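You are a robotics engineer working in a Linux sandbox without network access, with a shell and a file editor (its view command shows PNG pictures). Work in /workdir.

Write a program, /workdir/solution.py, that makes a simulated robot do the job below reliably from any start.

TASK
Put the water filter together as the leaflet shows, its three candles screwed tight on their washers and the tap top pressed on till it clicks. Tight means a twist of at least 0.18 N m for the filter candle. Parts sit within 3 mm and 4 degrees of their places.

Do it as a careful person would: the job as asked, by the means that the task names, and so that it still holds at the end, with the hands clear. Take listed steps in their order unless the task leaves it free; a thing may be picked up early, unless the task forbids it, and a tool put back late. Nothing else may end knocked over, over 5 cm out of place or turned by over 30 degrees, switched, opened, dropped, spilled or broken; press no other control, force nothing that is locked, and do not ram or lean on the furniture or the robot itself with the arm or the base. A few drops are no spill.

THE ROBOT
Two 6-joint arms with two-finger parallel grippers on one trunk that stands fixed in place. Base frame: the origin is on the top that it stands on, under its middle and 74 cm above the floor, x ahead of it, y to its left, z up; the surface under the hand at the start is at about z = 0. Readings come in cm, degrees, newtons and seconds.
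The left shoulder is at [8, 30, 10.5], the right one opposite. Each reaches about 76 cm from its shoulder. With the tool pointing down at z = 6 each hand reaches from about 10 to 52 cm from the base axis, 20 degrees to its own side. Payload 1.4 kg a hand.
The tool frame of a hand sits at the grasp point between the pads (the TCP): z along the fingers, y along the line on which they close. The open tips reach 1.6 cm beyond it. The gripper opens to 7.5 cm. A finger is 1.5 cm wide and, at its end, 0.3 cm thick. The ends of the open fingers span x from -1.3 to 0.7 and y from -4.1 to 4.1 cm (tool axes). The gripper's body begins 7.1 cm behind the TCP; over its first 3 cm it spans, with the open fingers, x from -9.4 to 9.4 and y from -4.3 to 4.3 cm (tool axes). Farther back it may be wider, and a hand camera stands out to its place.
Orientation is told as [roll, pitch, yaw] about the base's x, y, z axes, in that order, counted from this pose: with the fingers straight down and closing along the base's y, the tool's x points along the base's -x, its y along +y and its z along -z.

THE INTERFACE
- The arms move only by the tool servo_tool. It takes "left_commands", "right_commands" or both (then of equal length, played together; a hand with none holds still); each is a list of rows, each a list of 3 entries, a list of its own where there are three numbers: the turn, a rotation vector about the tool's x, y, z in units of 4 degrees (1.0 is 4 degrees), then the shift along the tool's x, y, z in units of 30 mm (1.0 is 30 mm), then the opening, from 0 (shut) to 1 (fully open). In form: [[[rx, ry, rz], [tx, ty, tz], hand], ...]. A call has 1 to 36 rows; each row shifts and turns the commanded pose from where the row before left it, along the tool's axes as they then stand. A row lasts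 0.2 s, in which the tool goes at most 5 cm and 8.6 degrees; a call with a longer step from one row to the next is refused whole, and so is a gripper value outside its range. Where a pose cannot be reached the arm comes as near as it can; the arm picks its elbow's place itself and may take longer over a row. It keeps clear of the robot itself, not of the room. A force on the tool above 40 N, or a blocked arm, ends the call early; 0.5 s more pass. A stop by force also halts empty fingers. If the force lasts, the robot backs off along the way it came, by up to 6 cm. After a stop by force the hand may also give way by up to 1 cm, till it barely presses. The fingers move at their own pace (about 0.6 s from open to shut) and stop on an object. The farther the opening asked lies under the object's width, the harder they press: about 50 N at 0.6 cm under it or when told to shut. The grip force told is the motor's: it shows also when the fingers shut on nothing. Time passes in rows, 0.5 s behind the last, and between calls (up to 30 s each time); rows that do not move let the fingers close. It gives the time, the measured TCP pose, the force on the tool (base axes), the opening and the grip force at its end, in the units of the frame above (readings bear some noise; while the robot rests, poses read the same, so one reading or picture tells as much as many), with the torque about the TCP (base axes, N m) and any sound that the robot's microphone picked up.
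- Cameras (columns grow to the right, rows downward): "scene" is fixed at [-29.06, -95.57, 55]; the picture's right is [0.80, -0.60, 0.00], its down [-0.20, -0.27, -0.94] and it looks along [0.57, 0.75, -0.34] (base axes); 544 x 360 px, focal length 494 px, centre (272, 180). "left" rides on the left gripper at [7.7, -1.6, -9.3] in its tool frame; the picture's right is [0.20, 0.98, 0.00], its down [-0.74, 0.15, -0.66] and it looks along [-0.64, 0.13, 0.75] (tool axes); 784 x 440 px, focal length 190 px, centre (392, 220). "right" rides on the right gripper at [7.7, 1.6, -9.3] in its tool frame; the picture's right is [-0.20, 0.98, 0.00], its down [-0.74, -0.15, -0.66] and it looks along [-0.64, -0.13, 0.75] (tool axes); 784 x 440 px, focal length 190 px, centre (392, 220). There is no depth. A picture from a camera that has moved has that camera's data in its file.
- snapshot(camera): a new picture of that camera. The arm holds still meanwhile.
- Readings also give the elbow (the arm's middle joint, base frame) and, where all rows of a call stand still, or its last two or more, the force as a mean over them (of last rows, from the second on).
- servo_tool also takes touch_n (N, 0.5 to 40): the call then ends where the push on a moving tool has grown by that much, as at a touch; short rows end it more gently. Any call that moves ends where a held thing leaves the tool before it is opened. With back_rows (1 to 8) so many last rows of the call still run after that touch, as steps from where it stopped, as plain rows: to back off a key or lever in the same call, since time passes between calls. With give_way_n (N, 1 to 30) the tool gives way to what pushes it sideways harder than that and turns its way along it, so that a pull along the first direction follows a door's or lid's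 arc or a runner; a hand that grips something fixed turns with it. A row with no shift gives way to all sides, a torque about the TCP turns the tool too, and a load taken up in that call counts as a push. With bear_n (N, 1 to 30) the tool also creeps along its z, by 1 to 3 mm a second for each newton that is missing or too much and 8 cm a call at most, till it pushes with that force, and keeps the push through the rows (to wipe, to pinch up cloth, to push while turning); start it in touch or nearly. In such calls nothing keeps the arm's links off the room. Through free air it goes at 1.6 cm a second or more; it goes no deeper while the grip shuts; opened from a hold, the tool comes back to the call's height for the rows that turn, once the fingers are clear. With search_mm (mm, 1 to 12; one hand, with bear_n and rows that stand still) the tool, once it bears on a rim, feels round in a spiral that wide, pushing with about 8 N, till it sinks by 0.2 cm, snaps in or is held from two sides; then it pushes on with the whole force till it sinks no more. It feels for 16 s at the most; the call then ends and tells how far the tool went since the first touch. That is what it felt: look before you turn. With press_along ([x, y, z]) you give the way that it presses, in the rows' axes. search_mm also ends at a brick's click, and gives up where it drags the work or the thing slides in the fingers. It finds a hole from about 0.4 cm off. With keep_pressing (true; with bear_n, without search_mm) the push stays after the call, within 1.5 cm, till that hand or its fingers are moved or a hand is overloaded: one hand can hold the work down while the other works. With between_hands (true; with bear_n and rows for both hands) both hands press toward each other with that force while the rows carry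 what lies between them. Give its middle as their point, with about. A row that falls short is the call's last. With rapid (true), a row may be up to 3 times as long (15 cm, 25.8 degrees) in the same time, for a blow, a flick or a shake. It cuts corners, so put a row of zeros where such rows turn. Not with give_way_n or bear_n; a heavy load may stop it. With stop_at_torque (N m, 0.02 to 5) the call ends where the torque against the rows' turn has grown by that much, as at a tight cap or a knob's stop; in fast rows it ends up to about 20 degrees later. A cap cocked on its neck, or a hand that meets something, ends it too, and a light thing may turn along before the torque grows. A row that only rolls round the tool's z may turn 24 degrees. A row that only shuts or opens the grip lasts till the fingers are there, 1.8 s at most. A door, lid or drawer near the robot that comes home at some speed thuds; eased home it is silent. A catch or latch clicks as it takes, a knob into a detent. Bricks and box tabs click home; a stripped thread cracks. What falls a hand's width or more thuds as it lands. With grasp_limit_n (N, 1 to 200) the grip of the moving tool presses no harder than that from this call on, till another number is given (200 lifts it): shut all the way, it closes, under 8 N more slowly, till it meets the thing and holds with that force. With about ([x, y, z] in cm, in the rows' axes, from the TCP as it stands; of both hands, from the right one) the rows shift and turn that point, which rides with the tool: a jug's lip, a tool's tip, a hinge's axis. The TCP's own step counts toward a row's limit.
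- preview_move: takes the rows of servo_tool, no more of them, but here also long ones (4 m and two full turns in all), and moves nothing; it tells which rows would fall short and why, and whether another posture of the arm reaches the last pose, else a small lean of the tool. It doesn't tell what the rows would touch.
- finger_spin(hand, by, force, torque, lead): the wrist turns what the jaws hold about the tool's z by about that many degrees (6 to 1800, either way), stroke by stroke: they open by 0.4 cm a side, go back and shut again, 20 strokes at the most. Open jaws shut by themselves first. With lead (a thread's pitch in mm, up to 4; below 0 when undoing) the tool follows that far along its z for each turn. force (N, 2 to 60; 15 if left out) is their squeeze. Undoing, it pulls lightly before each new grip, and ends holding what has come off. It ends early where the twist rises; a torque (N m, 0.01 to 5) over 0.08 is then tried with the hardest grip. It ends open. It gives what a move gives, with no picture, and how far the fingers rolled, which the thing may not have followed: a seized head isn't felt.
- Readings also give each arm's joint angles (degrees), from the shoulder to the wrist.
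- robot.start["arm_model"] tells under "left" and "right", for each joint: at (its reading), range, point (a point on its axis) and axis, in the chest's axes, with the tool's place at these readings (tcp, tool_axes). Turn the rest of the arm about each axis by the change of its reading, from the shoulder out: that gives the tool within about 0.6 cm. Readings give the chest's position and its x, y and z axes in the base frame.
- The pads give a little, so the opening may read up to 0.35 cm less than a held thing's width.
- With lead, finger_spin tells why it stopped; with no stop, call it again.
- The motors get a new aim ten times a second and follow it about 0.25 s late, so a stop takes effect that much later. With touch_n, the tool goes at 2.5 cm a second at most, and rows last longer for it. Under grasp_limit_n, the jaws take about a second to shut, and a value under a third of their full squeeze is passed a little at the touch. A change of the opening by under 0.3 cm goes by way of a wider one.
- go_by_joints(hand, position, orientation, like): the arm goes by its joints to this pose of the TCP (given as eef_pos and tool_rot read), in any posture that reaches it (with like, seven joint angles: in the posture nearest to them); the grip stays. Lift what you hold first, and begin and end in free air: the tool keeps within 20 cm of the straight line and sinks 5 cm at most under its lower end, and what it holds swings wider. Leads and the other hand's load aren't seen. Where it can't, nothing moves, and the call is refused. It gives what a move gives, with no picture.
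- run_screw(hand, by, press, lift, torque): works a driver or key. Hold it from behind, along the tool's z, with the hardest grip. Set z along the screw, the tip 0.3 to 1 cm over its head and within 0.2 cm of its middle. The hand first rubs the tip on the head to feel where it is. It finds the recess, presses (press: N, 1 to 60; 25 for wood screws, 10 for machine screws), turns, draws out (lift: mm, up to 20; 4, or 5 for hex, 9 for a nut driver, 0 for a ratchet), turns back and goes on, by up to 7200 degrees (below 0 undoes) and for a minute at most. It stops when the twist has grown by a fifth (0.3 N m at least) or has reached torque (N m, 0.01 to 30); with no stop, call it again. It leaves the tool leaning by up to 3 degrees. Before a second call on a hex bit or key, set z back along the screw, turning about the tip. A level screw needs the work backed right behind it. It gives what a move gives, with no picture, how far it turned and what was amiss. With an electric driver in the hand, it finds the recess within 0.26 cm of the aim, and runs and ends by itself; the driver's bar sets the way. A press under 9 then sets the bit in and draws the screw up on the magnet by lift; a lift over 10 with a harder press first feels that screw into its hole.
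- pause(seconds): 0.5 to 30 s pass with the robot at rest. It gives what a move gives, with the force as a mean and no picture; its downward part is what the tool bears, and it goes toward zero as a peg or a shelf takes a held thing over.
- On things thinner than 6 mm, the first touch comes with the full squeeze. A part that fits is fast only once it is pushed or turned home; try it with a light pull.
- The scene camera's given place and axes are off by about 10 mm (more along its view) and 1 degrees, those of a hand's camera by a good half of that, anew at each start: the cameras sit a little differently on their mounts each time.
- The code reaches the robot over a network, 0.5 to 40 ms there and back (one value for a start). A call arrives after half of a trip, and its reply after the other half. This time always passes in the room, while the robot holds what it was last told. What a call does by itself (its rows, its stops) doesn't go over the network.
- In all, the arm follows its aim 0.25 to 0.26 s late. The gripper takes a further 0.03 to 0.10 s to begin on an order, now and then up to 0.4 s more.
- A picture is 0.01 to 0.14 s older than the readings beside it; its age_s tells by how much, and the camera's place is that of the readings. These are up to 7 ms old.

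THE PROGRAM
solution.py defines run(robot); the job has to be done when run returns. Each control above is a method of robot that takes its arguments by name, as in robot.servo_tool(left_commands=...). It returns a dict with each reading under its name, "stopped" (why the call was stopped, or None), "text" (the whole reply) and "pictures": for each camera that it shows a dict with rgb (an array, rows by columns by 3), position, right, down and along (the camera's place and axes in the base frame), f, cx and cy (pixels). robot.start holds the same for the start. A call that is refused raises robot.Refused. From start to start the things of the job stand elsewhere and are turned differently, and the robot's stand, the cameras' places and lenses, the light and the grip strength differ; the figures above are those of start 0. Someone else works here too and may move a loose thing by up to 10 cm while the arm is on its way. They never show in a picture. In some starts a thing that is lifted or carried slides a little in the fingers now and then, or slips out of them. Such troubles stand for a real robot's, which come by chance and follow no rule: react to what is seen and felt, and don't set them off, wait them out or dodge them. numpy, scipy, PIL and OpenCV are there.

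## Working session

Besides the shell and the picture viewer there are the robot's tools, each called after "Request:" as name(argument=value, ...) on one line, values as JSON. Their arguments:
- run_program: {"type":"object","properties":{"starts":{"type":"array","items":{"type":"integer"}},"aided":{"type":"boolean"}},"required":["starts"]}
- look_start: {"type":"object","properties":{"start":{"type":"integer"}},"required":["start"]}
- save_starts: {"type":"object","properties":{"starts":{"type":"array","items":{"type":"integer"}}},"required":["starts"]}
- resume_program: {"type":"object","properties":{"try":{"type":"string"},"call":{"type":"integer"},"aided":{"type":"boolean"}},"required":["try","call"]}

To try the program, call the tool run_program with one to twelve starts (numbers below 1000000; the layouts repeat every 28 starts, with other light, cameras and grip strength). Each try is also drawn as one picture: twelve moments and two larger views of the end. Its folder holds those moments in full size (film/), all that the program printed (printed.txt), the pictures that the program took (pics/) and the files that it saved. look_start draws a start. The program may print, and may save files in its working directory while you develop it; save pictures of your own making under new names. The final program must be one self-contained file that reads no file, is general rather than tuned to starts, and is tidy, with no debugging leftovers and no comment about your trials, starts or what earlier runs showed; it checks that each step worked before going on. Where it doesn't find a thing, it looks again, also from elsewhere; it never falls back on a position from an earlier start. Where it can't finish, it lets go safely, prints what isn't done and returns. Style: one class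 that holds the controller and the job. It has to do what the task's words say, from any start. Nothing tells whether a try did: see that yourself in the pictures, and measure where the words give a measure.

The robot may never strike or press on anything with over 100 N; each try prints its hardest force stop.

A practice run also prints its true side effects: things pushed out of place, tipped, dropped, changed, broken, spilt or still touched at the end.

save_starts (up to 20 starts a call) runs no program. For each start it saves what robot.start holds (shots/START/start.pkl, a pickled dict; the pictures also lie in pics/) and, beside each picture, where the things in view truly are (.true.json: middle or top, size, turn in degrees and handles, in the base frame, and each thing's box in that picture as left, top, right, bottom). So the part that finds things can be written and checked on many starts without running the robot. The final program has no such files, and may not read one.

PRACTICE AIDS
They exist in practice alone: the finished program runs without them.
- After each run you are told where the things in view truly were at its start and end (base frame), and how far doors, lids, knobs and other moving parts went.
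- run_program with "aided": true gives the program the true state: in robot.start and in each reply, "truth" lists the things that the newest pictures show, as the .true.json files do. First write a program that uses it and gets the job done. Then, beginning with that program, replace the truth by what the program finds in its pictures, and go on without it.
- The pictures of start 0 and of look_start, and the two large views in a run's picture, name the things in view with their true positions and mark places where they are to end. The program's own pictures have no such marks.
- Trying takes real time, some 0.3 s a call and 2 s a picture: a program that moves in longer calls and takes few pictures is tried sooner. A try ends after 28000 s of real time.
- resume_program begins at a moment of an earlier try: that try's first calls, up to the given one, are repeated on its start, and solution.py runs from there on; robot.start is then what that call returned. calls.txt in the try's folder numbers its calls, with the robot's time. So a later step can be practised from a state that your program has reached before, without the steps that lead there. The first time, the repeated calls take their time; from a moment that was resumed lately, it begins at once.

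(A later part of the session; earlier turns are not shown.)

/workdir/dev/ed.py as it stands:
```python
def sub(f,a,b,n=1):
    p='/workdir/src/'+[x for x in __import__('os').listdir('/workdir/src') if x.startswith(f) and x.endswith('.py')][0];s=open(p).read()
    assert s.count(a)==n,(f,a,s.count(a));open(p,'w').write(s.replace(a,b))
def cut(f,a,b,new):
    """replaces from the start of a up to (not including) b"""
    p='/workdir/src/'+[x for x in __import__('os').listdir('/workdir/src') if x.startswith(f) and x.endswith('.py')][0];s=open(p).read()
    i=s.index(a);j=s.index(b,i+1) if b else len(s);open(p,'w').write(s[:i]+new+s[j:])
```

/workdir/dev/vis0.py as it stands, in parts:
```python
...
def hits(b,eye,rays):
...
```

```bash
cd /workdir; cat src/g_planning.py src/h_handling.py
```

```text
    # ------------------------------------------------------------ choosing grips

    def ease(self, hand, part, hold, tools, rises):
        """How freely the hand can hold the part with each tool pose, raised by these heights (below 0: not at all)."""
        ease = np.full(len(tools), 2.0)
        for up in rises:
            i = np.flatnonzero(ease > 0)
            q = self.joints_for(hand, shift(0, 0, up) @ tools[i])
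            i, q = i[joint_margin(q) > 1], q[joint_margin(q) > 1]
            before, ease = ease[i], np.full(len(ease), -1.0)
            if len(i):
                ease[i] = np.minimum(before, self.clearance(hand, q, hold.width + hold.play, ignore=[part], fine=1.4))
        away = (heading(tools[:, :2, 1]) - heading(tools[:, :2, 3] - shoulder(hand)[:2, 3]) + 90) % 360 - 180
        comfort = 1 - (abs(away) / 150) ** 1.5 - abs(lean(tools) - 14) / 100
        return np.where(ease > 0, ease * (0.6 + 0.4 * comfort) * (1 - abs(tools[:, 2, 1])), -1)

    def grip_eases(self, hand, part, T, rises, leaning=False):
        """The ease for each stance, tilt and yaw of the grip, with the part at T.

        Only a part that has fallen over is held with the fingers leaning back.
        """
        hold = HOLDS[part.kind]
        ways = stances(hold, leaning)
        way, tilts, yaws = grid(np.arange(len(ways)), TILTS, YAWS).T
        tools = squared(T) @ turn(2, yaws) @ grip_pose(hold, tilts, *ways[way.astype(int)].T)
        tried = ((tilts >= 0) | lies(self.pose(part))) & (tools[:, 2, 2] < -0.2) & (abs(tools[:, 2, 1]) < 0.35)
        eases = np.full(len(tools), -1.0)
        eases[tried] = self.ease(hand, part, hold, tools[tried], rises)
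        return eases.reshape(-1, len(TILTS), len(YAWS))

    def pick_eases(self, hand, part):
        T = self.pose(part)
        return self.grip_eases(hand, part, T, self.rises(part, part.parent), not part.parent and stands(T))

    def rises(self, part, on):
        """The least and the greatest height at which a part is held over the part it goes on (None: the table)."""
        return [0, 4] if on is None else [0.3, 10.5 if part.kind == "tank" else SEATS[part.kind].entry + 2]

    def best_grip(self, hand, part, picks, places, turned=None):
        """The easiest way to take a part and to set it down, given the ease of each."""
        both = np.minimum(picks[..., None], places[:, :, None]) + 0.2 * (picks[..., None] + places[:, :, None])
        if turned is not None:
            both[:, :, abs((YAWS - YAWS[:, None] - turned + 60) % 120 - 60) > 5] = -9
        way, tilt, pick, _ = np.unravel_index(both.argmax(), both.shape)
        hold, ease = HOLDS[part.kind], min(both.max() / 1.4, picks[way, tilt, pick] + 0.2)
        side, roll = stances(hold, True)[way]
        grip, square = (turn(2, YAWS[pick]) @ grip_pose(hold, TILTS[tilt], side, r) for r in (roll, 0))
        return Record(hand=hand, part=part, ease=ease, hold=hold, grip=grip, square=square)

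    def side_plan(self, part):
        """The easiest grip across the middle of a part that lies, or that stands on its head and is to lie."""
        T, hold = self.pose(part), SIDE_HOLDS[part.kind]
        tilts, yaws, skews = (grid(TILTS, heading(T[:2, 2]) + np.array([0, 180]), np.linspace(-1, 1, 9) * hold.skew)
                              if lies(T) else grid(TILTS, YAWS, [0])).T
        tools, square = (shift(*middle(part.kind, T)[:2], 0) @ turn(2, yaws + skew) @ grip_pose(hold, tilts)
                         for skew in (skews, 0))
        worth = 1 - abs(tilts - 10) / 150 - abs(skews) / 80 if lies(T) else np.minimum(abs(tilts) / 32, 1) ** 2
        eases = np.array([self.ease(hand, part, hold, tools, self.rises(part, None)) * worth for hand in SIDES])
        hand, best = np.unravel_index(eases.argmax(), eases.shape)
        return Record(hand=list(SIDES)[hand], part=part, ease=eases.max(), hold=hold, spot=None,
                      grip=inv(squared(T)) @ tools[best], square=inv(squared(T)) @ square[best])

    def lying_seat(self, hand, part):
        """A place and a direction to lay the held part in, from which it can be taken to its seat.

        Where the hand cannot tilt far enough, the part is let go at a slant, from which it tips over.
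        """
        kind, (x, _, z), best = part.kind, part.pose[:3, 2], (0.2, None)
        level, seat = np.degrees(np.arctan(-z / x)), self.next_seat(kind)
        flat, slanted = (on_table(kind, tool_pose(YAWS[::2], tilt) @ part.pose) for tilt in (level, np.clip(level, -34, 30)))
        places = self.supposing(part, flat[0], lambda: {h: self.seat_eases(h, part, seat) for h in SIDES})

        def onward():
            return max(0.25, *(self.best_grip(h, part, self.pick_eases(h, part), places[h]).ease for h in SIDES))
        for spot in shift(*self.free_spots(part)[:40].T, 0):
            eases = self.ease(hand, part, self.arms[hand].hold, spot @ slanted @ inv(part.pose), self.rises(part, None))
            for i in np.flatnonzero(eases > best[0]):
                worth = min(eases[i], self.supposing(part, spot @ flat[i], onward))
                if worth > best[0]:
                    best = worth, Record(on=None, pose=spot @ slanted[i], rest=spot @ flat[i])
            if best[0] > 1:
                break
        return best[1]

    def seat_eases(self, hand, part, seat):
        """Like grip_eases at the seat, where a canted part makes up for a hand that is tilted too little."""
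        upright = self.grip_eases(hand, part, self.seat_pose(seat), self.rises(part, seat.on))
        eases = upright.copy()
        for steps in range(1, SEATS[part.kind].cant // 4 + 1):
            eases[:, :-steps] = np.maximum(eases[:, :-steps], upright[:, steps:] * cant_worth(part.kind, 4 * steps))
        return eases

    def direct_plan(self, part, seat):
        turned = heading(self.seat_pose(seat)[:2, 0]) - heading(self.pose(part)[:2, 0]) if part.kind == "deck" else None
        plans = [self.best_grip(hand, part, self.pick_eases(hand, part), self.seat_eases(hand, part, seat), turned)
                 for hand in SIDES]
        return max(plans, key=lambda plan: plan.ease + 0.3 * (plan.hand == "left" and plan.ease > 0.9))

    def free_spots(self, part):
        """Places on the table with room round them for the part, the best first."""
        room = distance_transform_edt((self.clutter == 0) & (TABLE[..., 1] < self.wall) & (TABLE[..., 0] > 14))
        for other in self.parts:
            for x, y, _, radius, *_ in solids(other.kind, other.pose) if other is not part and not other.parent else []:
                room = np.minimum(room, norm(TABLE - (x, y), axis=-1) - radius)
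        room = room[::3, ::3] - max(SOLIDS[part.kind][0, 3], bounding_ball(part.kind)[0][2])
        spots, room = TABLE[::3, ::3][room > 2.5], room[room > 2.5]
        way = norm(spots - self.pose(part)[:2, 3], axis=1) + 2 * abs(norm(spots - [6, 30], axis=1) - 40)
        return spots[np.argsort(way / 10 - np.minimum(room, 6))]

    def supposing(self, part, T, question):
        """The answer to the question if the part rested on the table at this pose."""
        before, (part.parent, part.pose) = (part.parent, part.pose), (None, T)
        answer = question()
        part.parent, part.pose = before
        return answer

    def relay_plan(self, part, worth):
        """A way to stand the part at another spot, for which the function tells how much that is worth."""
        picks, best = {hand: self.pick_eases(hand, part) for hand in SIDES}, Record(ease=-9)
        hands = [hand for hand in SIDES if picks[hand].max() > 0]
        for spot in self.free_spots(part)[:60] if hands else []:
            plan = max((self.best_grip(hand, part, picks[hand], self.grip_eases(
                hand, part, shift(*spot, 0), self.rises(part, None))) for hand in hands), key=lambda plan: plan.ease)
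            if plan.ease > best.ease + 0.05:
                plan.ease, plan.spot = min(plan.ease, self.supposing(part, shift(*spot, 0), worth)), spot
                best = max(best, plan, key=lambda plan: plan.ease)
            if best.ease > 1.2:
                break
        return best

    def drag_plan(self, worth):
        """A way to slide the filter a little, to a pose of which the function tells how much it is worth."""
        base, (tilts, yaws) = self.all_of("base")[0], grid(TILTS[TILTS >= 0], YAWS).T
        grips = shift(*TAP) @ turn(2, yaws) @ grip_pose(TAP_HOLD, tilts)
        eases = {hand: self.ease(hand, None, TAP_HOLD, base.pose @ grips, [0, 4]) for hand in SIDES}
        hand, plans = max(SIDES, key=lambda hand: eases[hand].max()), [Record(ease=-9)]
        grip, riders = grips[eases[hand].argmax()], [part for part in self.parts if part.parent]
        for x, y, yaw in grid([0, -3.4, 3.4], [0, -3.4, 3.4], [0, 24, -24]):
            goal = shift(x, y, 0) @ base.pose @ turn(2, yaw)
            q = self.joints_for(hand, np.array(between(base.pose @ grip, goal @ grip, 1, 5)))
            if self.clearance(hand, q, load=(base, inv(grip)), ignore=riders).min() > 0.4:
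                ease = min(eases[hand].max(), self.supposing(base, goal, worth), 1.2) - np.hypot(x, y) / 50
                plans.append(Record(hand=hand, part=base, ease=ease, grip=grip, goal=goal))
        return max(plans, key=lambda plan: plan.ease)

    def easing_move(self, part, seat):
        """The best move that makes a part easier to fit: of the part itself, or of another that is in the way."""
        def access():
            return max(self.pick_eases(hand, part).max() for hand in SIDES)
        moves, now = [self.relay_plan(part, lambda: self.direct_plan(part, seat).ease)], access()
        if not stands(self.pose(part)) and moves[0].ease < 0.7:
            moves.append(self.side_plan(part))
        for other in self.parts if now < 0.8 else []:
            if (other is not part and not other.parent and other.kind != "base"
                    and self.supposing(other, shift(-99, 0, 0), access) > now + 0.4):
                moves.append(self.relay_plan(other, access))
        if max(now, *(move.ease for move in moves)) < 0.2:
            moves.append(self.drag_plan(access))
        return max(moves, key=lambda move: move.ease)

    def turn_seat(self, hand, part, seat):
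        """Turns and cants the seat the way that suits the hand that holds the part; gives the ease of that."""
        yaws, cants = grid(np.arange(0, 360, 120 if part.kind == "deck" and seat.on else 5),
                           np.arange(0, SEATS[part.kind].cant + 1 if seat.on else 1, 4)).T
        toward = turn(2, heading(part.pose[1, :2]) - 90) @ shift(0, 0, SEATS[part.kind].entry)
        raised = shift(0, 0, SOLIDS[part.kind][:, 3].max() * np.sin(cants * DEG))
        poses = shift(*seat.place) @ turn(2, yaws) @ toward @ raised @ turn(1, -cants) @ inv(toward)
        tools = self.pose(seat.on) @ poses @ inv(part.pose)
        ease = self.ease(hand, part, self.arms[hand].hold, tools, self.rises(part, seat.on))
        best = (ease * cant_worth(part.kind, cants)).argmax()
        seat.pose, seat.rest = poses[best], shift(*seat.place) @ turn(2, yaws[best])
        return ease.max()

    # ------------------------------------------------------------ taking and placing

    def confirm(self, hand, *parts):
        """Looks, and insists that these parts are where they are thought to be."""
        parts = [self.whole(part) for part in parts if part]
        before = [self.pose(part) for part in parts]
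        for part in parts:
            part.missed = 0
        self.look(hand)
        for part, T in zip(parts, before):
            if part.missed or norm((self.pose(part) - T)[:3, 3]) > 2:
                raise Setback("the %s is not where it was" % part.kind)

    def come_near(self, hand, goal, *parts):
        """Goes to the goal (a function of the estimate), with a look at the parts on the way."""
        stops = [shift(0, 0, up) @ goal() @ shift(0, 0, -back) for up, back in ((6, 5), (3, 7), (0, 9), (9, 0), (0, 5))]
        free = self.clearance(hand, self.joints_for(hand, np.array(stops)), load=self.load(hand)) > 1.5
        if free.any() and norm((self.pose(hand) - goal())[:3, 3]) > 12:
            self.go(hand, stops[free.argmax()])
            self.confirm(hand, *parts)
        self.go(hand, goal())
        self.confirm(hand, *parts)

    def pick(self, plan):
        """Takes a part and lifts it."""
        hand, part, arm, hold = plan.hand, plan.part, self.arms[plan.hand], plan.hold
        lift = self.rises(part, part.parent)[-1]

        def tool(up):
            return shift(0, 0, up) @ squared(self.pose(part)) @ plan.grip
        self.park(OTHER[hand])
        arm.hold, arm.gap = hold, hold.width + hold.play
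        above = min(SOLIDS[part.kind][:, 5].max() - hold.low + 2, lift) if stands(self.pose(part)) else lift
        self.come_near(hand, lambda: tool(above), part)
        self.settle(hand, tool(0.2))
        self.confirm(hand, part)
        for _ in range(3):
            if norm((self.pose(hand) - tool(0))[:3, 3]) > 0.13:
                self.settle(hand, tool(0))
        self.insist_on_arrival(hand, tool(0), 0.4)
        if hold.low < 0.5:
            self.slide(hand, tool(-0.6), 0.3)
        self.set_gap(hand, 0)
        self.note("shut", hand, part)
        if not self.grips(hand):
            part.missed, part.upset = 1, True
            raise Setback("the fingers missed the %s" % part.kind)
        self.attach(part, hand)
        arm.held, part.pose = part, inv(plan.square) @ plan.grip @ part.pose
        self.centre_in_fingers(part)
        part.gripped = part.pose
        self.settle(hand, shift(0, 0, lift) @ self.pose(hand), within=3)
        self.confirm(hand, part)

    def centre_in_fingers(self, part):
        """Closing fingers draw a part to their middle, and shake it a little."""
        pinch = inv(part.pose) @ PINCH
        self.loosen(part, adjoint(pinch) @ spread([0.05, 0.3, 0.05], [2, 1.2, 2]) @ adjoint(pinch).T)
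        point, across = np.r_[unit(pinch[:2, 3]) * HOLDS[part.kind].radius, pinch[2, 3]], part.pose[1, :3]
        row, off = np.r_[across, np.cross(point, across)], apply(part.pose, point)[1]
        self.learn(self.relative(part, part.parent)[1], np.outer(row, row) / 0.05 ** 2, -row * off / 0.05 ** 2)

    def seat_pose(self, seat, up=0.0):
        return self.pose(seat.on) @ shift(0, 0, up) @ seat.pose

    def off_seat(self, part, seat):
        """The small motion that leads from the seat to the part."""
        return as_motion(inv(self.seat_pose(seat)) @ self.pose(part))

    def hover(self, hand, part, seat):
        """Brings the held part over its seat."""
        top = self.rises(part, seat.on)[-1]
        self.come_near(hand, lambda: self.seat_pose(seat, top) @ inv(part.pose), seat.on and part, seat.on)

    def line_up(self, hand, part, seat, up):
        """Holds the part that high over its seat, and in line with it."""
        self.settle(hand, self.seat_pose(seat, up) @ inv(part.pose))
        self.confirm(hand, part, seat.on)
        for _ in range(3):
            self.note("hover", hand, part, seat)
            if norm(self.off_seat(part, seat)[:2]) < 0.11:
                break
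            self.settle(hand, self.seat_pose(seat, up) @ inv(part.pose))

    def lower(self, hand, part, seat, up, wiggle=0.0):
        """Aims the part at that height over its seat, circling if asked; gives the height that it reaches."""
        poses = self.line(hand, self.seat_pose(seat, up) @ inv(part.pose), 0.3)
        if wiggle:
            share = np.linspace(0, 1, 21)
            radius, angle = wiggle * np.minimum(1, np.minimum(2 * share, 8 - 8 * share)), 5 * np.pi * share
            poses += list(shift(radius * np.cos(angle), radius * np.sin(angle), 0) @ poses[-1])
        stopped = self.play(hand, poses)
        self.note("lower", hand, part, seat, up, wiggle)
        if stopped:
            raise Setback("the %s hand was stopped (%s)" % (hand, stopped))
        return self.off_seat(part, seat)[2]

    def insert(self, hand, part, seat):
        """Leads the part down into its seat; where it stays on the rim, it is eased in or lifted and led in anew."""
        entry = SEATS[part.kind].entry
        for _ in range(4):
            self.line_up(hand, part, seat, entry + 0.55)
            for up in np.linspace(entry, -0.35, 2 + int(entry + 0.2))[1:]:
                if not any(self.lower(hand, part, seat, up, wiggle) < max(up + 0.35, 0.2) for wiggle in (0, 0.3, 0.5)):
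                    break
            if self.off_seat(part, seat)[2] < max(0.2, entry / 4):
                return
            self.look(hand)
        raise Setback("the %s does not go in" % part.kind, regrip=True)

    def press_till_click(self, hand, part, seat):
        for up in (-0.7, -1.1, -1.6, -2.2):
            if "snap" in self.heard:
                return
            self.lower(hand, part, seat, up)
        if "snap" not in self.heard:
            raise Setback("the %s does not click" % part.kind, regrip=True)

    def release(self, hand, part, seat):
        """Takes the push off a part and lets go of it."""
        arm = self.arms[hand]
        self.slide(hand, self.pose(hand))
        self.set_gap(hand, arm.hold.width + arm.hold.play)
        arm.held, seat.pose = None, seat.rest
        self.put(part, seat.on, seat.pose, spread(0.25, [3, 3, 1]) if seat.on else on_level(part.kind, seat.pose, 0.3, 2))
        if seat.on:
            self.loosen_stack(0.05)

    def draw_back(self, hand):
        self.settle(hand, self.clear_of(hand, self.pose(hand), 3.5), within=2.2)

    def loosen_stack(self, by):
        """Allows for the filter having been nudged along the table."""
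        self.loosen(self.all_of("base")[0], spread([by, by, 0], [0, 0, 9 * by]))

    def sits_right(self, hand, part, seat):
        """Tells, if need be from several sides, whether a part that was let go sits as it should."""
        self.draw_back(hand)
        for count in range(4):
            fit = (self.inspect(hand, part) if count else self.look(hand)).fits[part.at]
            off = self.off_seat(part, seat)
            self.note("seated", hand, part, seat)
            right = (norm(off[:2]) < (0.2 if part.kind in LOOSE_FITS else 0.35) and off[2] < 0.2
                     and norm(off[3:5]) < 1.2 * DEG + 0.1 / SOLIDS[part.kind][0, 3])
            if right and fit and fit.good:
                break
            self.loosen(part, spread(0.15, [2, 2, 0.5]))
        if part.missed and part.kind != "tank":
            self.lose(part)
            return False
        if right:
            matrix = inv(spread([0.06, 0.06, 0.02], [0.2, 0.2, 90]))
            self.learn(self.relative(part, seat.on)[1], matrix, -matrix @ off)
        return right

    def lose(self, part):
        """Takes it that the part has fallen on the table."""
        below = shift(*self.pose(part)[:2, 3], 0)
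        self.put(part, None, below, on_level(part.kind, below, 0.3, 2))
        part.missed, part.upset, part.fell = 2, True, True

    def drag(self, plan):
        """Slides the filter along the table by its tap."""
        hand, base, gap = plan.hand, plan.part, TAP_HOLD.width + TAP_HOLD.play
        self.park(OTHER[hand])
        self.arms[hand].gap = gap
        self.come_near(hand, lambda: shift(0, 0, 4) @ base.pose @ plan.grip, base)
        self.settle(hand, base.pose @ plan.grip)
        self.set_gap(hand, 0)
        self.slide(hand, plan.goal @ plan.grip, 0.4)
        self.set_gap(hand, gap)
        self.put(base, None, plan.goal, on_level("base", plan.goal, 0.7, 5))
        self.draw_back(hand)
        self.confirm(hand, base)

    def set_down(self, hand, part, spot=None):
        """Puts the held part on the table: at this spot, or at the first free one that the hand gets at."""
        if self.arms[hand].hold is HOLDS[part.kind]:
            seats = (make_seat(None, (*at, 0)) for at in (self.free_spots(part) if spot is None else [spot]))
            seat = next((seat for seat in seats if self.turn_seat(hand, part, seat) > 0.4), None)
        else:
            seat = self.lying_seat(hand, part)
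        if not seat:
            raise Setback("there is no room to set the %s down" % part.kind)
        self.hover(hand, part, seat)
        self.lower(hand, part, seat, -0.3)
        self.release(hand, part, seat)
        part.upset = lies(part.pose)
        self.draw_back(hand)
        self.confirm(hand, part)
```

```bash
cd /workdir; cat src/i_screwing.py src/j_job.py; cat dev/rq.py; cat dev/harness.py; cat dev/x6.py; cat dev/s.sh
```

```text
    # ------------------------------------------------------------ screwing

    def best_stroke(self, hand, candle):
        """The grip and the two yaws between which the hand can turn a candle farthest."""
        ease, strokes = self.grip_eases(hand, candle, self.pose(candle), [0])[0], []
        for count in range(3, 14):
            spans = np.array([np.roll(ease, -k, 1) for k in range(count)])
            worth = np.minimum(spans.min(0) - 1.1, 0) * 100 + 10 * count + 10 * spans.mean(0)
            tilt, first = np.unravel_index(worth.argmax(), worth.shape)
            strokes.append(Record(worth=worth.max(), hand=hand, grip=grip_pose(HOLDS["candle"], TILTS[tilt]),
                                  end=YAWS[first], start=YAWS[first] + 10 * (count - 1)))
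        return max(strokes, key=lambda stroke: stroke.worth)

    def last_yaw(self, stroke, candle):
        """The yaw at which a stroke must end at the latest, for the sake of the joints."""
        yaws = np.arange(stroke.start, stroke.end - 9, -1.0)
        q = self.joints_for(stroke.hand, shift(*self.pose(candle)[:3, 3]) @ turn(2, yaws) @ stroke.grip)
        yaws = yaws[np.cumprod(joint_margin(q + self.arms[stroke.hand].trim) > 1) > 0]
        if len(yaws) < 15:
            raise Setback("the %s hand cannot turn the candle" % stroke.hand)
        return yaws[-1]

    def swing(self, stroke, candle, start, end, sink=0.0, **options):
        """Swings the hand round the candle's axis; gives the yaw reached and the twist against the hand."""
        hand, yaws = stroke.hand, np.linspace(start, end, int(abs(end - start) / 7.5) + 2)[1:]
        tools = shift(*self.pose(candle)[:3, 3] - [0, 0, sink]) @ turn(2, yaws) @ stroke.grip
        stopped = self.play(hand, link_frames(hand, self.joints_for(hand, tools) + self.arms[hand].trim)[6], **options)
        if stopped and "torque" not in stopped:
            raise Setback("the %s hand was stopped (%s)" % (hand, stopped))
        reached = end + (heading(self.pose(hand)[:2, 1]) - 90 - end + 180) % 360 - 180 if stopped else end
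        self.note("swing", hand, candle, reached)
        return reached, np.inf if stopped else self.reply[hand + "_torque"][2]

    def tighten(self, stroke, candle, yaw, last):
        """Turns on in small steps, while the twist holds up; tells whether it has become tight."""
        twists = []
        while yaw - 3 >= last and len(twists) < 8:
            yaw, twist = self.swing(stroke, candle, yaw, yaw - 3, 0.1)
            twists.append(twist)
            if len(twists) >= 4 and np.mean(twists[-3:]) > 0.32 or len(twists) >= 3 and np.mean(twists[-3:]) < 0.08:
                break
        return yaw, len(twists) >= 4 and np.mean(twists[-4:]) > 0.22

    def screw(self, candle):
        """Turns a candle, stroke by stroke, until it is tight."""
        stroke = max((self.best_stroke(hand, candle) for hand in SIDES), key=lambda s: s.worth + 20 * (s.hand == "left"))
        hand, gap, turned = stroke.hand, HOLDS["candle"].width + 1.3, 0

        def tool():
            return shift(*self.pose(candle)[:3, 3]) @ turn(2, stroke.start) @ stroke.grip
        self.park(OTHER[hand])
        self.arms[hand].gap = gap
        self.come_near(hand, lambda: self.clear_of(hand, tool(), 3), candle)
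        while not candle.tight:
            if turned > 2400:
                raise Setback("the candle does not get tight", gravity=4)
            yaw, last, left = stroke.start, self.last_yaw(stroke, candle), candle.pose[2, 3] - THREAD_END
            end = max(stroke.end, last)
            self.settle(hand, tool())
            self.set_gap(hand, 0)
            while yaw > end and not candle.tight:
                goal = max(yaw - 30, end) if left < 0.14 else end
                yaw, twist = self.swing(stroke, candle, yaw, goal, 0.1, stop_at_torque=0.25)
                if twist > 0.16:
                    yaw, candle.tight = self.tighten(stroke, candle, yaw, last)
            self.set_gap(hand, gap)
            turned += stroke.start - yaw
            candle.pose = shift(0, 0, -min(PITCH * (stroke.start - yaw) / 360, max(left, 0))) @ candle.pose
            self.loosen(candle, spread([0.01, 0.01, 0.04], 0.1))
            self.loosen_stack(0.4 if candle.tight else 0.05)
            if candle.tight:
                self.draw_back(hand)
            else:
                self.swing(stroke, candle, yaw, stroke.start)
            self.confirm(hand, candle, candle.parent)
            self.note("stroke", turned, candle.pose[:3, 3])

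    def screw_down(self, candle):
        """Screws a candle tight, and sees that it has come down on its washer."""
        self.search("base")
        if not candle.tight:
            self.screw(candle)
        for _ in range(2):
            self.inspect(self.busy_hand(), candle.parent)
        if candle.pose[2, 3] > THREAD_END + 0.2:
            candle.tight = False
            raise Setback("the candle binds above its washer")

    # ------------------------------------------------------------ the steps of the leaflet

    def centred(self, kind, on):
        """The middle of a part's seat; a part with much play makes up for how far those below it are off."""
        off, below = np.zeros(3), on
        while kind in LOOSE_FITS and below.parent:
            off, below = off + self.pose(below.parent)[:3, :2] @ below.pose[:2, 3], below.parent
        return -off @ self.pose(on)[:3, :3] * min(0.6, 0.1 / (norm(off) + 1e-9))

    def next_seat(self, kind):
        """The seat for a part of this kind; of the three studs, the farthest free one."""
        on, taken = self.all_of(SEATS[kind].on)[0], [part.seat.place[:2] for part in self.all_of(kind) if part.seat]
        places = [TAP] if kind in ("seal", "tap top") else STUDS if COUNTS[kind] == 3 else [self.centred(kind, on)]
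        places = [at for at in places if all(norm(np.subtract(at[:2], other)) > 1 for other in taken)]
        at = max(places, key=lambda at: norm((apply(self.pose(on), at) - shoulder("left")[:3, 3])[:2]))
        return make_seat(on, (*at[:2], SEATS[kind].height))

    def holder(self):
        return next((hand for hand, arm in self.arms.items() if arm.held), None)

    def fetch(self, kind, seat):
        """Takes up a part of this kind with a grip that suits its seat, if need be by way of another spot."""
        for _ in range(4):
            loose = [part for part in self.all_of(kind) if not part.seat and (part.parent or not part.missed)]
            for part in loose:
                if part.upset and kind in FALLEN_MARKS and not part.parent:
                    self.study(part)
            plan = max((self.direct_plan(part, seat) for part in [p for p in loose if p.parent] or loose),
                       key=lambda plan: plan.ease)
            relay = self.easing_move(plan.part, seat) if plan.ease < 0.7 else plan
            if relay.ease < max(plan.ease + 0.2, 0.15):
                break
            self.note("plan", relay)
            if relay.part.kind == "base":
                self.drag(relay)
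            else:
                self.pick(relay)
                self.set_down(relay.hand, relay.part, relay.spot)
        self.note("plan", plan)
        if plan.ease < 0.15:
            self.inspect(self.nearer_hand(plan.part), plan.part)
            raise Setback("no hand can take the %s to its place" % kind)
        self.pick(plan)

    def place(self, kind):
        """Takes a part of this kind to its seat and lets go of it there."""
        self.search("base")
        seat = self.next_seat(kind)
        if not self.holder():
            self.search(kind)
            self.fetch(kind, seat)
        hand = self.holder()
        part = self.arms[hand].held
        if self.turn_seat(hand, part, seat) < 0.1:
            self.set_down(hand, part)
            raise Setback("the %s needs another grip" % kind)
        self.park(OTHER[hand])
        self.hover(hand, part, seat)
        self.heard = ""
        self.insert(hand, part, seat)
        if kind == "tap top":
            self.press_till_click(hand, part, seat)
        self.release(hand, part, seat)
        return hand, part, seat

    def fit(self, kind):
        """Places a part of this kind until it sits right, and screws it down if it is a candle."""
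        for _ in range(4):
            for arm in self.arms.values():
                arm.refused, arm.stumbles = np.zeros((0, 6)), []
            hand, part, seat = self.persist(kind, self.place, kind)
            if self.persist(kind, self.sits_right, hand, part, seat) or "snap" in self.heard and part.parent:
                part.seat = seat
                return self.persist(kind, self.screw_down, part) if kind == "candle" else None
            self.note("setback", Setback("does not sit right"))
        raise Setback("the %s does not sit right" % kind)

    def recover(self, kind, afresh):
        """After a setback: gets the hands free, and finds again what has moved or fallen."""
        for hand, arm in self.arms.items():
            if arm.held and not self.grips(hand):
                self.lose(arm.held)
                arm.held = None
            elif arm.held and arm.held.missed:
                self.put(arm.held, hand, arm.held.gripped, self.mishap(arm.held))
            if not arm.held and not arm.gap:
                self.set_gap(hand, self.reply[hand + "_finger_gap"] + 1.5)
            if not self.is_parked(hand):
                self.slide(hand, self.clear_of(hand, self.pose(hand), 4))
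                self.look(hand)
            if arm.held and (afresh or arm.held.kind != kind):
                self.set_down(hand, arm.held)

    def shun_stumbles(self):
        """A posture in which things have gone wrong twice is shunned."""
        for hand, arm in self.arms.items():
            if any(abs(arm.q - q).max() < 3 for q in arm.stumbles) and not self.is_parked(hand):
                arm.refused = np.vstack([arm.refused, arm.q])
            arm.stumbles.append(arm.q)

    def persist(self, kind, step, *arguments):
        """Does a step, and after a setback tries it anew."""
        troubles = []
        while sum(trouble.gravity for trouble in troubles) < 10:
            try:
                if troubles:
                    self.recover(kind, troubles[-1].regrip or len(troubles) % 3 == 0)
                return step(*arguments)
            except Setback as setback:
                self.note("setback", setback)
                troubles.append(setback)
                self.shun_stumbles()
        raise troubles[-1]

    def park_both(self):
        for hand in SIDES:
            self.park(hand)

    def withdraw(self):
        """Sets down what is still held and folds both arms away."""
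        try:
            if self.holder():
                self.persist(None, self.recover, None, True)
            self.persist(None, self.park_both)
        except Setback as setback:
            print("The arms are not folded away: %s." % setback)
            for hand, arm in self.arms.items():
                if arm.held:
                    self.slide(hand, shift(0, 0, -self.pose(arm.held)[2, 3]) @ self.pose(hand), touch_n=6)
                    self.set_gap(hand, FULL_GAP)

    def assemble(self):
        steps = list(STEPS)
        try:
            self.survey()
            while steps:
                self.note("step", steps[0])
                self.fit(steps[0])
                steps.pop(0)
            print("The water filter is put together.")
        except Setback as setback:
            print("Not fitted: %s (%s)." % (", ".join(steps), setback))
        self.withdraw()


def run(robot):
    FilterAssembly(robot).assemble()
from lib import *
from multiprocessing import Pool
def one(a):
    name,st,hand,goal=a;job=FilterAssembly.__new__(FilterAssembly);vars(job).update(st);job.room=None;t=time.process_time()
    for spare in (1.8,1.3,.9):
        r=job.route(hand,goal,spare)
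        if len(r): return name,spare,len(r),travel(r[:-1],r[1:]).sum()/travel(r[0],r[-1]),time.process_time()-t
    return name,0,0,0,time.process_time()-t
Q=pickle.load(open('/tmp/queries.pkl','rb'));R=Pool(2).map(one,Q,1)
for r in R[:8]: print(r[0],r[1],r[2],round(r[3],2),round(r[4],1))
A=np.array([r[1:] for r in R]);print('spares',{s:int((A[:,0]==s).sum()) for s in (1.8,1.3,.9,0)},'detour',A[A[:,0]>0,2].mean().round(2),'corners',A[A[:,0]>0,1].mean().round(1),'time',A[:,3].mean().round(1),A[:,3].max().round(1),[r[0] for r in R if not r[1]])


# ---- development harness
import pickle, os, time, traceback, copy
class Recorder:
    def __init__(s, robot, n=0):
        s.r = robot; s.start = robot.start; s.Refused = robot.Refused; s.n = n; s.log = []; s.last={}; s.hands=None
        s.log.append(('start', None, s.strip(robot.start)))
    def watch(s, r):
        if 'left_eef_pos' in r: s.hands=(r['left_eef_pos'],r['right_eef_pos'])
        for t in r.get('truth',[]):
            if t['name'] in NAMES and t['tilt']>20 and (t['name'],round(t['centre'][0]),round(t['centre'][1])) not in s.last:
                s.last[t['name'],round(t['centre'][0]),round(t['centre'][1])]=1;say(s.n,'TIPPED',t)
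            if t['name'] in NAMES and COUNTS[NAMES[t['name']]]==1:
                old=s.last.get(t['name']);s.last[t['name']]=t
                if old and old['foot_top_z'][0]<.1 and t['foot_top_z'][0]<.1 and norm(np.subtract(old['centre'],t['centre']))>1: say(s.n,'MOVED',t['name'],old['centre'],t['centre'],old['yaw'],t['yaw'],t['tilt'],s.hands)
    def strip(s, r):
        r = dict(r); r['pictures'] = {k: {a: b for a, b in p.items() if a != 'rgb'} for k, p in r.get('pictures', {}).items()}
        return r
    def __getattr__(s, name):
        def call(**kw):
            s.n += 1; r = getattr(s.r, name)(**kw); s.log.append((name, kw, s.strip(r)))
            if 'leant' in r['text']: say(s.n,'LEANT',[l for l in r['text'].split(chr(10)) if 'leant' in l])
            if r.get('heard') or r['stopped']: say(s.n,name,'HEARD',r.get('heard'),'STOPPED',r['stopped'])
            s.watch(r)
            return r
        return call
def state(job): return {**{k: v for k, v in vars(job).items() if k not in ('robot', 'room')},'sightings':[Record(hand=s.hand,q=s.q,round=s.round) for s in job.sightings]}
NAMES={'water filter base':'base','tap seal':'seal','tap top':'tap top','candle deck':'deck','sealing washer':'washer','upper tank':'tank','filter lid':'lid','strainer cup':'strainer','filler cap':'cap','filter candle':'candle'}
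def true_pose(t):
    k=NAMES[t['name']];c=np.array(t['centre'],float);c[2]=t['foot_top_z'][0]
    if k=='base': return shift(*c)@turn(2,t['yaw']+90)@shift(1.79,0,0)
    if k=='deck': return shift(*c)@turn(2,t['yaw']+90)@shift(-.8,0,0)
    return shift(*c)
np.set_printoptions(linewidth=200,suppress=True,precision=2)
def truth_of(job,part):
    ts=[t for t in job.robot.log[-1][2].get('truth',[]) if NAMES.get(t['name'])==part.kind]
    return min(ts,key=lambda t:norm(true_pose(t)[:3,3]-job.pose(part)[:3,3]),default=None)
def fs(f): return 'none' if f is None else f'n{f.count} sh{f.share:.2f} col{f.colours:.2f} sur{f.surprise:.0f}{f" m{f.marks}:{f.marks_share:.2f}" if f.marks>3 else ""} {"ok" if f.good else "BAD"}'
def draw(job,view,sc=2):
    im=cv2.resize(cv2.convertScaleAbs(view.rgb[:,:,::-1]*(1-.3*(view.free[...,None]==0)),alpha=1.3),None,fx=sc,fy=sc,interpolation=cv2.INTER_CUBIC)
    C=job.pose(job.arms[view.hand].camera)
    for p in job.parts:
        e=expected_edges(view,C,p.kind,job.pose(p),job.scene(p))
        if e is None: continue
        u=project(view,apply(inv(C)@job.pose(p),e.points));off,ok=edge_offsets(view,u,e,2)
        for a,o,g in zip(u,off,ok): cv2.circle(im,tuple(int(b) for b in ((a+.5)*sc-.5).round()),1,(0,255,0) if g and abs(o)<.8 else (0,255,255) if g else (0,0,255),-1)
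    return im
import collections
RECENT=collections.deque(maxlen=3)
def say(*a):
    open('notes.txt','a').write(' '.join(str(x) for x in a)+'\n')
def sounds(job):
    return job.reply.get('heard','')
class Dev(FilterAssembly):
    pictures=True
    def note(s,*a):
        try: s.note2(*a)
        except Exception: say('NOTE FAILED',traceback.format_exc(limit=-1))
    def note2(s,what,*a):
        n=s.robot.n
        if what=='look':
            hand,view=a
            say(n,'look',hand,'; '.join(p.kind+' '+fs(f) for p in s.parts for f in [view.fits.get(p.at)] if f and (not f.good or p.parent==hand or norm(s.pose(p)[:3,3]-s.pose(hand)[:3,3])<14)))
            if s.pictures: cv2.imwrite(f'o{n:04d}.jpg',draw(s,view))
        elif what=='swing':
            hand,part,yaw=a;t=truth_of(s,part);b=truth_of(s,part.parent)
            say(n,'swing',round(yaw),s.reply[hand+'_torque'][2],s.reply[hand+'_contact_force'],t and (t['yaw'],t['foot_top_z'][0],t['tilt']),b and (b['yaw'],b['tilt']))
        elif what=='shut':
            hand,part=a;say(n,'shut',s.reply[hand+'_finger_gap'],s.reply[hand+'_grip_force'],s.reply[hand+'_contact_force'],'tip',round(apply(s.pose(hand),finger_pieces(2)[0])[:,2].min()-s.pose(part)[2,3],2),[(t['centre'],t['tilt']) for t in [truth_of(s,part)] if t])
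        elif what in('hover','lower','seated'):
            hand,part,seat=a[:3];e=s.off_seat(part,seat);t,b=truth_of(s,part),seat.on and truth_of(s,seat.on)
            M,J=s.relative(part,seat.on);sg=np.sqrt(np.diag(J@s.covariance@J.T))
            tr=None
            if t and b:
                U=min([true_pose(b)@turn(2,a) for a in (0,120,240)],key=lambda U:norm(U[:2,0]-s.pose(seat.on)[:2,0])) if seat.on.kind in PERIODS else shift(*true_pose(b)[:3,3])@turn(2,heading(s.pose(seat.on)[:2,0]))
                tr=(inv(U@seat.pose)@true_pose(t))[:3,3]
            say(n,what,part.kind,'est',e[:3],(e[3:]/DEG).round(1),'sig',sg[:3],'true',tr,t and t['tilt'],b and b['tilt'],'F',s.reply[hand+'_contact_force'],*[round(x,2) for x in a[3:]])
        elif what=='study':
            p,v,fits,m=a;t=truth_of(s,p);b=m.argmin();names=['up','down']+[str(y) for y in range(0,360,15)];W=rests(p.kind)[:,:3,2]
            if len(m)<len(W): W=np.delete(W,1,0);names.remove('down')
            o=np.where(W@W[b]<.7,m,99).argmin()
            C=s.pose(s.arms[v.hand].camera);w=C[:3,3]-middle(p.kind,s.pose(p))
            say(n,'STUDY',p.kind,names[b],round(m[b],2),'next',names[o],round(m[o],2),'dist',round(norm(w)),'along',round(unit(w)@W[b],2),t and (t['tilt'],t['yaw']))
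            v.sightings=None;pickle.dump((v,C,s.pose(p),p.kind,getattr(p,'laid',None)),open(f'st_{n:04d}.pkl','wb'))
        elif what=='mount':
            if a[1] is None or a[1].share<.9: say(n,'MOUNT',a[0],a[1] and (round(a[1].share,2),round(a[1].misfit,2)),a[2])
        elif what=='mishap':
            p,f,o=a;say(n,'MISHAP',p.kind,getattr(p.parent,'kind',p.parent),fs(f),'->',fs(o),o.motion[:3],(o.motion[3:]/DEG).round(1))
        elif what=='settle':
            d=norm((s.pose(a[0])-a[1])[:3,3])
            if d>.6: say(n,'MISS',round(d,2),s.reply[a[0]+'_contact_force'])
        elif what=='plan':
            p=a[0];say(n,'plan',p.part.kind,s.pose(p.part)[:3,3].round(1),p.hand,round(p.ease,2),('DRAG',p.goal[:2,3],heading(p.goal[:2,0])) if p.part.kind=='base' else 'side' if p.hold is not HOLDS[p.part.kind] else '','tilt',round(lean(p.grip)),'yaw',round(heading(p.grip[:2,1])-90),getattr(p,'spot',''))
        elif what=='step':
            s.steps=getattr(s,'steps',-1)+1;s.checkpoint(str(s.steps));say(n,'STEP',a[0],'t',s.reply['time_s'],'cpu',round(time.process_time()))
        elif what=='setback':
            say(n,'SETBACK',a[0],[f.name for f in traceback.extract_tb(a[0].__traceback__)][1:]);s.checkpoint(f's{n}')
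            for m,blob in RECENT: open(f'lk_{m:04d}.pkl','wb').write(blob)
        elif what!='try': say(n,what,*a)
    def look(s,hand,picture=None):
        picture=picture or s.robot.snapshot(camera=hand)["pictures"][hand]
        st=state(s);RECENT.append((s.robot.n,pickle.dumps((st,hand,picture,s.robot.log[-1][2].get('truth')))))
        return super().look(hand,picture)
    def checkpoint(s,name,**more):
        pickle.dump((state(s),s.robot.n,more),open(f'ck_{name}.pkl','wb'));say('checkpoint',name,'call',s.robot.n)
def resume(robot,run,name):
    st,n,more=pickle.load(open(f'/workdir/runs/{run}/ck_{name}.pkl','rb'))
    job=Dev.__new__(Dev);vars(job).update(st);job.room=None
    f=f'/workdir/runs/{run}/sightings.pkl'
    job.sightings=[Record(**{k:np.unpackbits(v).reshape(440,784).astype('f4') if k in('wood','surely','open') else v for k,v in d.items()}) for d in pickle.load(open(f,'rb'))][:len(job.sightings)]
    job.robot=Recorder(robot,n);return job,Record(**more)
def guarded(f):
    def run(robot):
        box=[]
        try: f(robot,box)
        except Exception: traceback.print_exc(limit=-3)
        if box: pickle.dump([{k:np.packbits(v>0) if k in('wood','surely','open') else v for k,v in vars(x).items()} for x in box[0].sightings],open('sightings.pkl','wb'))
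        if box: pickle.dump(box[0].robot.log,open('log.pkl','wb'));box[0].checkpoint('end')
    return run
@guarded
def run(robot,box):
    job=Dev(Recorder(robot));box.append(job)
    job.assemble()
#!/bin/bash
# summary of setbacks for a batch
cd /workdir; for d in runs/$1_*; do echo "== $d $(tail -1 $d/printed.txt | cut -c1-100)"; grep -E "${2:-SETBACK|MOVED|LEANT|STOPPED [^N]}" $d/notes.txt | grep -v "STOPPED.*torque" | sed "s/'//g" | cut -c1-200; done
```

```bash
cd /workdir; sed -i '2d' dev/rq.py; sed -i '1a import lib;lib.PEN,lib.RAD=float(os.environ.get("PEN",30)),float(os.environ.get("RAD",8))' dev/rq.py; for a in "30 8" "30 14"; do set -- $a; PEN=$1 RAD=$2 python3 dev/rq.py 2>&1 | tail -12; done
```

```text
036_start91:40 1.8 4 2.33 0.3
036_start91:256 1.3 4 1.39 3.1
038_start617:558 1.8 6 3.48 2.3
039_start623:129 1.8 5 1.94 0.3
039_start623:131 1.8 4 1.62 0.3
039_start623:133 1.8 4 1.52 0.2
039_start623:341 1.8 4 1.86 0.2
039_start628:537 1.8 6 2.96 0.8
spares {1.8: 78, 1.3: 1, 0.9: 0, 0: 0} detour 1.63 corners 3.5 time 0.3 3.1 []
036_start91:40 1.8 4 2.33 0.2
036_start91:256 1.3 4 1.39 3.1
038_start617:558 1.8 7 3.98 3.4
039_start623:129 1.8 5 2.14 0.3
039_start623:131 1.8 4 1.82 0.3
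039_start623:133 1.8 4 1.63 0.2
039_start623:341 1.8 4 1.89 0.2
039_start628:537 1.8 7 3.87 1.3
spares {1.8: 78, 1.3: 1, 0.9: 0, 0: 0} detour 1.74 corners 3.5 time 0.3 3.4 []
```

```bash
cd /workdir; for a in "15 8" "30 5" "10 6"; do set -- $a; PEN=$1 RAD=$2 python3 dev/rq.py 2>&1 | tail -1; done
```

```text
spares {1.8: 78, 1.3: 1, 0.9: 0, 0: 0} detour 1.58 corners 3.4 time 0.3 3.2 []
spares {1.8: 78, 1.3: 1, 0.9: 0, 0: 0} detour 1.56 corners 3.5 time 0.3 3.1 []
spares {1.8: 78, 1.3: 1, 0.9: 0, 0: 0} detour 1.54 corners 3.5 time 0.3 3.5 []
```

```bash
cd /workdir; cat > dev/_e.py <<'EOF'
from ed import *
sub('f_','''                    lengths += unsure * (lengths > 0) * PEN * np.exp(-(passing_distances(nodes, hits[len(hits) // 2]) / RAD) ** 2)
''','''                    doubt = np.exp(-(passing_distances(nodes, hits[len(hits) // 2]) / 6) ** 2)
                    lengths += 15 * doubt * unsure * (lengths > 0)
''')
EOF
cd dev; python3 _e.py; cd ..; grep -E "SETBACK|STEP|plan|STUDY|MOVED|TIPPED|LEANT" runs/039_start627/notes.txt | sed "s/'//g" | cut -c1-190; cat runs/039_start627/printed.txt; echo;  grep -E "SETBACK|STEP|plan|STUDY|MOVED|TIPPED|LEANT" runs/039_start623/notes.txt | sed "s/'//g" | cut -c1-170; cat runs/039_start623/printed.txt
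```

```text
18 STEP seal t 48.9 cpu 15
18 SETBACK no free path for the left hand [place, fetch, study, park, go]
25 STUDY seal up 0.26 next 255 0.57 dist 20 along 0.27 (0, -13.0)
25 SETBACK no free path for the left hand [place, fetch, study, inspect, go]
29 STUDY seal up 0.22 next 285 0.57 dist 20 along 0.27 (0, -13.0)
29 SETBACK no free path for the left hand [place, fetch, study, inspect, go]
31 SETBACK no free path for the left hand [place, fetch, study, inspect, go]
35 STUDY seal up 0.18 next 285 0.58 dist 20 along 0.23 (0, -13.0)
35 SETBACK no free path for the left hand [place, fetch, study, inspect, go]
37 SETBACK no free path for the left hand [place, fetch, study, inspect, go]
41 STUDY seal up 0.18 next 270 0.57 dist 20 along 0.25 (0, -13.0)
41 SETBACK no free path for the left hand [place, fetch, study, inspect, go]
45 STUDY seal up 0.15 next 270 0.58 dist 20 along 0.25 (0, -13.0)
45 SETBACK no free path for the left hand [place, fetch, study, inspect, go]
49 STUDY seal up 0.23 next 285 0.54 dist 20 along 0.25 (0, -13.0)
49 SETBACK no free path for the left hand [place, fetch, study, inspect, go]
51 SETBACK no free path for the left hand [place, fetch, study, inspect, go]
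Not fitted: seal, tap top, deck, washer, washer, washer, candle, candle, candle, tank, lid, strainer, cap (no free path for the left hand).

52 STEP seal t 110.1 cpu 23
57 STUDY seal up 0.11 next 45 0.69 dist 17 along 0.14 (0, -69.0)
59 STUDY seal up 0.22 next 60 1.57 dist 17 along 0.35 (0, -69.0)
59 plan seal [53.7 -5.5 -0. ] right 1.74  tilt 36 yaw 30 
70 TIPPED {name: tap seal, centre: [63.7, 10.1, 1.3], size: [1.3, 1.3, 2.5], yaw: -175.0, tilt: 180, foot_top_z: [0.0, 2.5]}
70 SETBACK the seal has slipped out of the fingers [place, hover, come_near, go, play]
84 SETBACK the seal is not where it was [place, fetch, study]
97 SETBACK the seal is not where it was [place, fetch, study]
108 STUDY seal down 0.07 next up 0.11 dist 20 along -0.56 (180, -175.0)
110 STUDY seal down 0.17 next up 0.27 dist 16 along -0.47 (180, -175.0)
112 STUDY seal down 0.27 next up 0.46 dist 19 along -0.53 (180, -175.0)
114 STUDY seal down 0.36 next up 0.56 dist 19 along -0.54 (180, -175.0)
118 STUDY seal down 0.45 next up 0.71 dist 20 along -0.55 (180, -175.0)
118 plan seal [62.9 10.4  2.5] left 1.28 side tilt 44 yaw 20 None
128 TIPPED {name: tap seal, centre: [63.4, 10.4, 3.9], size: [1.3, 1.3, 2.5], yaw: -176.0, tilt: 178, foot_top_z: [2.6, 5.2]}
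129 SETBACK no free path for the left hand [place, fetch, set_down, hover, come_near, go]
131 SETBACK no free path for the left hand [place, set_down, hover, come_near, go]
132 TIPPED {name: tap seal, centre: [63.3, 10.6, 11.5], size: [1.3, 1.3, 2.5], yaw: -175.0, tilt: 178, foot_top_z: [10.3, 12.8]}
133 SETBACK no free path for the left hand [place, set_down, hover, come_near, go]
136 TIPPED {name: tap seal, centre: [38.7, 3.8, 24.9], size: [1.3, 1.3, 2.5], yaw: 141.0, tilt: 82, foot_top_z: [23.9, 26.0]}
137 TIPPED {name: tap seal, centre: [27.1, -2.9, 14.0], size: [1.3, 1.3, 2.5], yaw: 89.0, tilt: 100, foot_top_z: [13.0, 15.1]}
147 STUDY seal 0 0.11 next 60 0.22 dist 16 along -0.21 (90, 109.0)
149 STUDY seal 0 0.27 next 210 0.5 dist 19 along -0.3 (90, 109.0)
151 STUDY seal 0 0.47 next 210 0.67 dist 16 along -0.08 (90, 109.0)
153 STUDY seal 0 0.66 next 210 0.94 dist 16 along -0.28 (90, 109.0)
155 STUDY seal 0 0.92 next 210 1.19 dist 16 along -0.08 (90, 109.0)
157 STUDY seal 0 1.12 next 210 1.43 dist 16 along -0.29 (90, 109.0)
157 plan seal [24.8 -3.2  0.6] right 1.7 side tilt 70 yaw 0 None
170 TIPPED {name: tap seal, centre: [26.5, -3.2, 4.2], size: [1.3, 1.3, 2.5], yaw: 108.0, tilt: 91, foot_top_z: [3.3, 5.0]}
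172 TIPPED {name: tap seal, centre: [23.7, -6.0, 4.8], size: [1.3, 1.3, 2.5], yaw: 170.0, tilt: 90, foot_top_z: [4.0, 5.7]}
180 STUDY seal 105 0.14 next 270 0.15 dist 17 along 0.35 (90, 171.0)
182 STUDY seal 270 0.26 next 75 0.34 dist 20 along 0.0 (90, 171.0)
184 STUDY seal 270 0.41 next 75 0.49 dist 16 along -0.16 (90, 171.0)
186 STUDY seal 270 0.65 next 75 0.69 dist 17 along -0.14 (90, 171.0)
188 STUDY seal 75 0.82 next 270 0.82 dist 16 along -0.04 (90, 171.0)
190 STUDY seal 270 1.03 next 75 1.06 dist 17 along -0.14 (90, 171.0)
190 plan seal [23.2 -4.4  0.6] right 1.9 side tilt 78 yaw -180 None
202 TIPPED {name: tap seal, centre: [23.8, -3.0, 4.9], size: [1.3, 1.3, 2.5], yaw: 153.0, tilt: 89, foot_top_z: [4.0, 5.8]}
211 STUDY seal 240 0.19 next 60 0.23 dist 16 along 0.02 (90, 150.0)
213 STUDY seal 60 0.43 next 255 0.43 dist 16 along 0.04 (90, 150.0)
215 STUDY seal 60 0.7 next 255 0.71 dist 16 along -0.05 (90, 150.0)
217 STUDY seal 60 0.85 next 255 0.93 dist 16 along 0.13 (90, 150.0)
219 STUDY seal 60 1.14 next 240 1.17 dist 16 along -0.04 (90, 150.0)
221 STUDY seal 60 1.23 next 240 1.37 dist 16 along 0.13 (90, 150.0)
221 plan seal [22.5 -3.9  0.6] right 1.9 side tilt 74 yaw 0 None
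245 STUDY seal 90 0.13 next 270 0.15 dist 17 along 0.16 (90, 170.0)
247 STUDY seal 90 0.24 next 255 0.49 dist 20 along 0.14 (90, 170.0)
249 STUDY seal 75 0.42 next 255 0.63 dist 17 along -0.01 (90, 170.0)
251 STUDY seal 75 0.55 next 255 0.83 dist 16 along -0.31 (90, 170.0)
253 STUDY seal 75 0.8 next 255 0.98 dist 17 along -0.01 (90, 170.0)
256 STUDY seal 75 0.92 next 255 1.08 dist 21 along -0.13 (90, 170.0)
256 plan seal [22.9 -7.   0.6] left 1.23  tilt 48 yaw -180 
261 TIPPED {name: tap seal, centre: [29.7, -6.8, 0.7], size: [1.3, 1.3, 2.5], yaw: -11.0, tilt: 90, foot_top_z: [0.0, 1.3]}
261 MOVED tap seal [23.9, -5.8, 0.7] [29.7, -6.8, 0.7] 170.0 -11.0 90 ([23.94, -4.97, 6.3], [21.28, -42.52, 35.04])
262 SETBACK the seal is not where it was [place, fetch, pick, come_near, confirm]
267 STUDY seal 90 0.17 next 240 0.19 dist 16 along 0.12 (90, -11.0)
270 STUDY seal 75 0.28 next 270 0.33 dist 17 along -0.18 (90, -11.0)
273 STUDY seal 75 0.43 next 255 0.52 dist 16 along -0.14 (90, -11.0)
276 STUDY seal 75 0.57 next 255 0.65 dist 17 along -0.17 (90, -11.0)
279 STUDY seal 75 0.7 next 255 0.87 dist 16 along -0.15 (90, -11.0)
281 STUDY seal 75 0.81 next 255 2.87 dist 17 along 0.18 (90, -11.0)
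281 plan seal [28.8 -7.9  0.6] left 1.65 side tilt 90 yaw -180 None
293 TIPPED {name: tap seal, centre: [29.6, -6.5, 4.5], size: [1.3, 1.3, 2.5], yaw: -10.0, tilt: 88, foot_top_z: [3.6, 5.4]}
303 STUDY seal 0 0.19 next 150 0.27 dist 16 along -0.04 (90, 90.0)
305 STUDY seal 180 0.48 next 0 0.49 dist 16 along 0.03 (90, 90.0)
307 STUDY seal 165 0.72 next 0 0.74 dist 16 along 0.05 (90, 90.0)
309 STUDY seal 180 0.85 next 0 0.92 dist 16 along 0.03 (90, 90.0)
311 STUDY seal 180 1.07 next 0 1.18 dist 16 along 0.04 (90, 90.0)
313 STUDY seal 180 1.25 next 0 1.46 dist 16 along 0.05 (90, 90.0)
313 plan seal [24.1 -2.9  0.6] left 1.12  tilt 48 yaw -180 
336 STEP tap top t 742.3 cpu 153
341 SETBACK no free path for the left hand [place, fetch, study, inspect, go]
347 SETBACK the tap top is not where it was [place, fetch, study]
353 STUDY tap top up 0.17 next 300 0.74 dist 15 along 0.59 (0, -179.0)
357 STUDY tap top up 0.51 next 120 1.42 dist 15 along 0.71 (0, -179.0)
357 plan tank [52.2 24.9  0. ] left 1.26  tilt 24 yaw 0 [56. 27.]
Traceback (most recent call last):
  File "solution.py", line 2042, in persist
    return step(*arguments)
  File "solution.py", line 1985, in place
    self.fetch(kind, seat)
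    ~~~~~~~~~~^^^^^^^^^^^^
  File "solution.py", line 1962, in fetch
    plan = max((self.direct_plan(part, seat) for part in [p for p in loose if p.parent] or loose),
ValueError: max() iterable argument is empty
```

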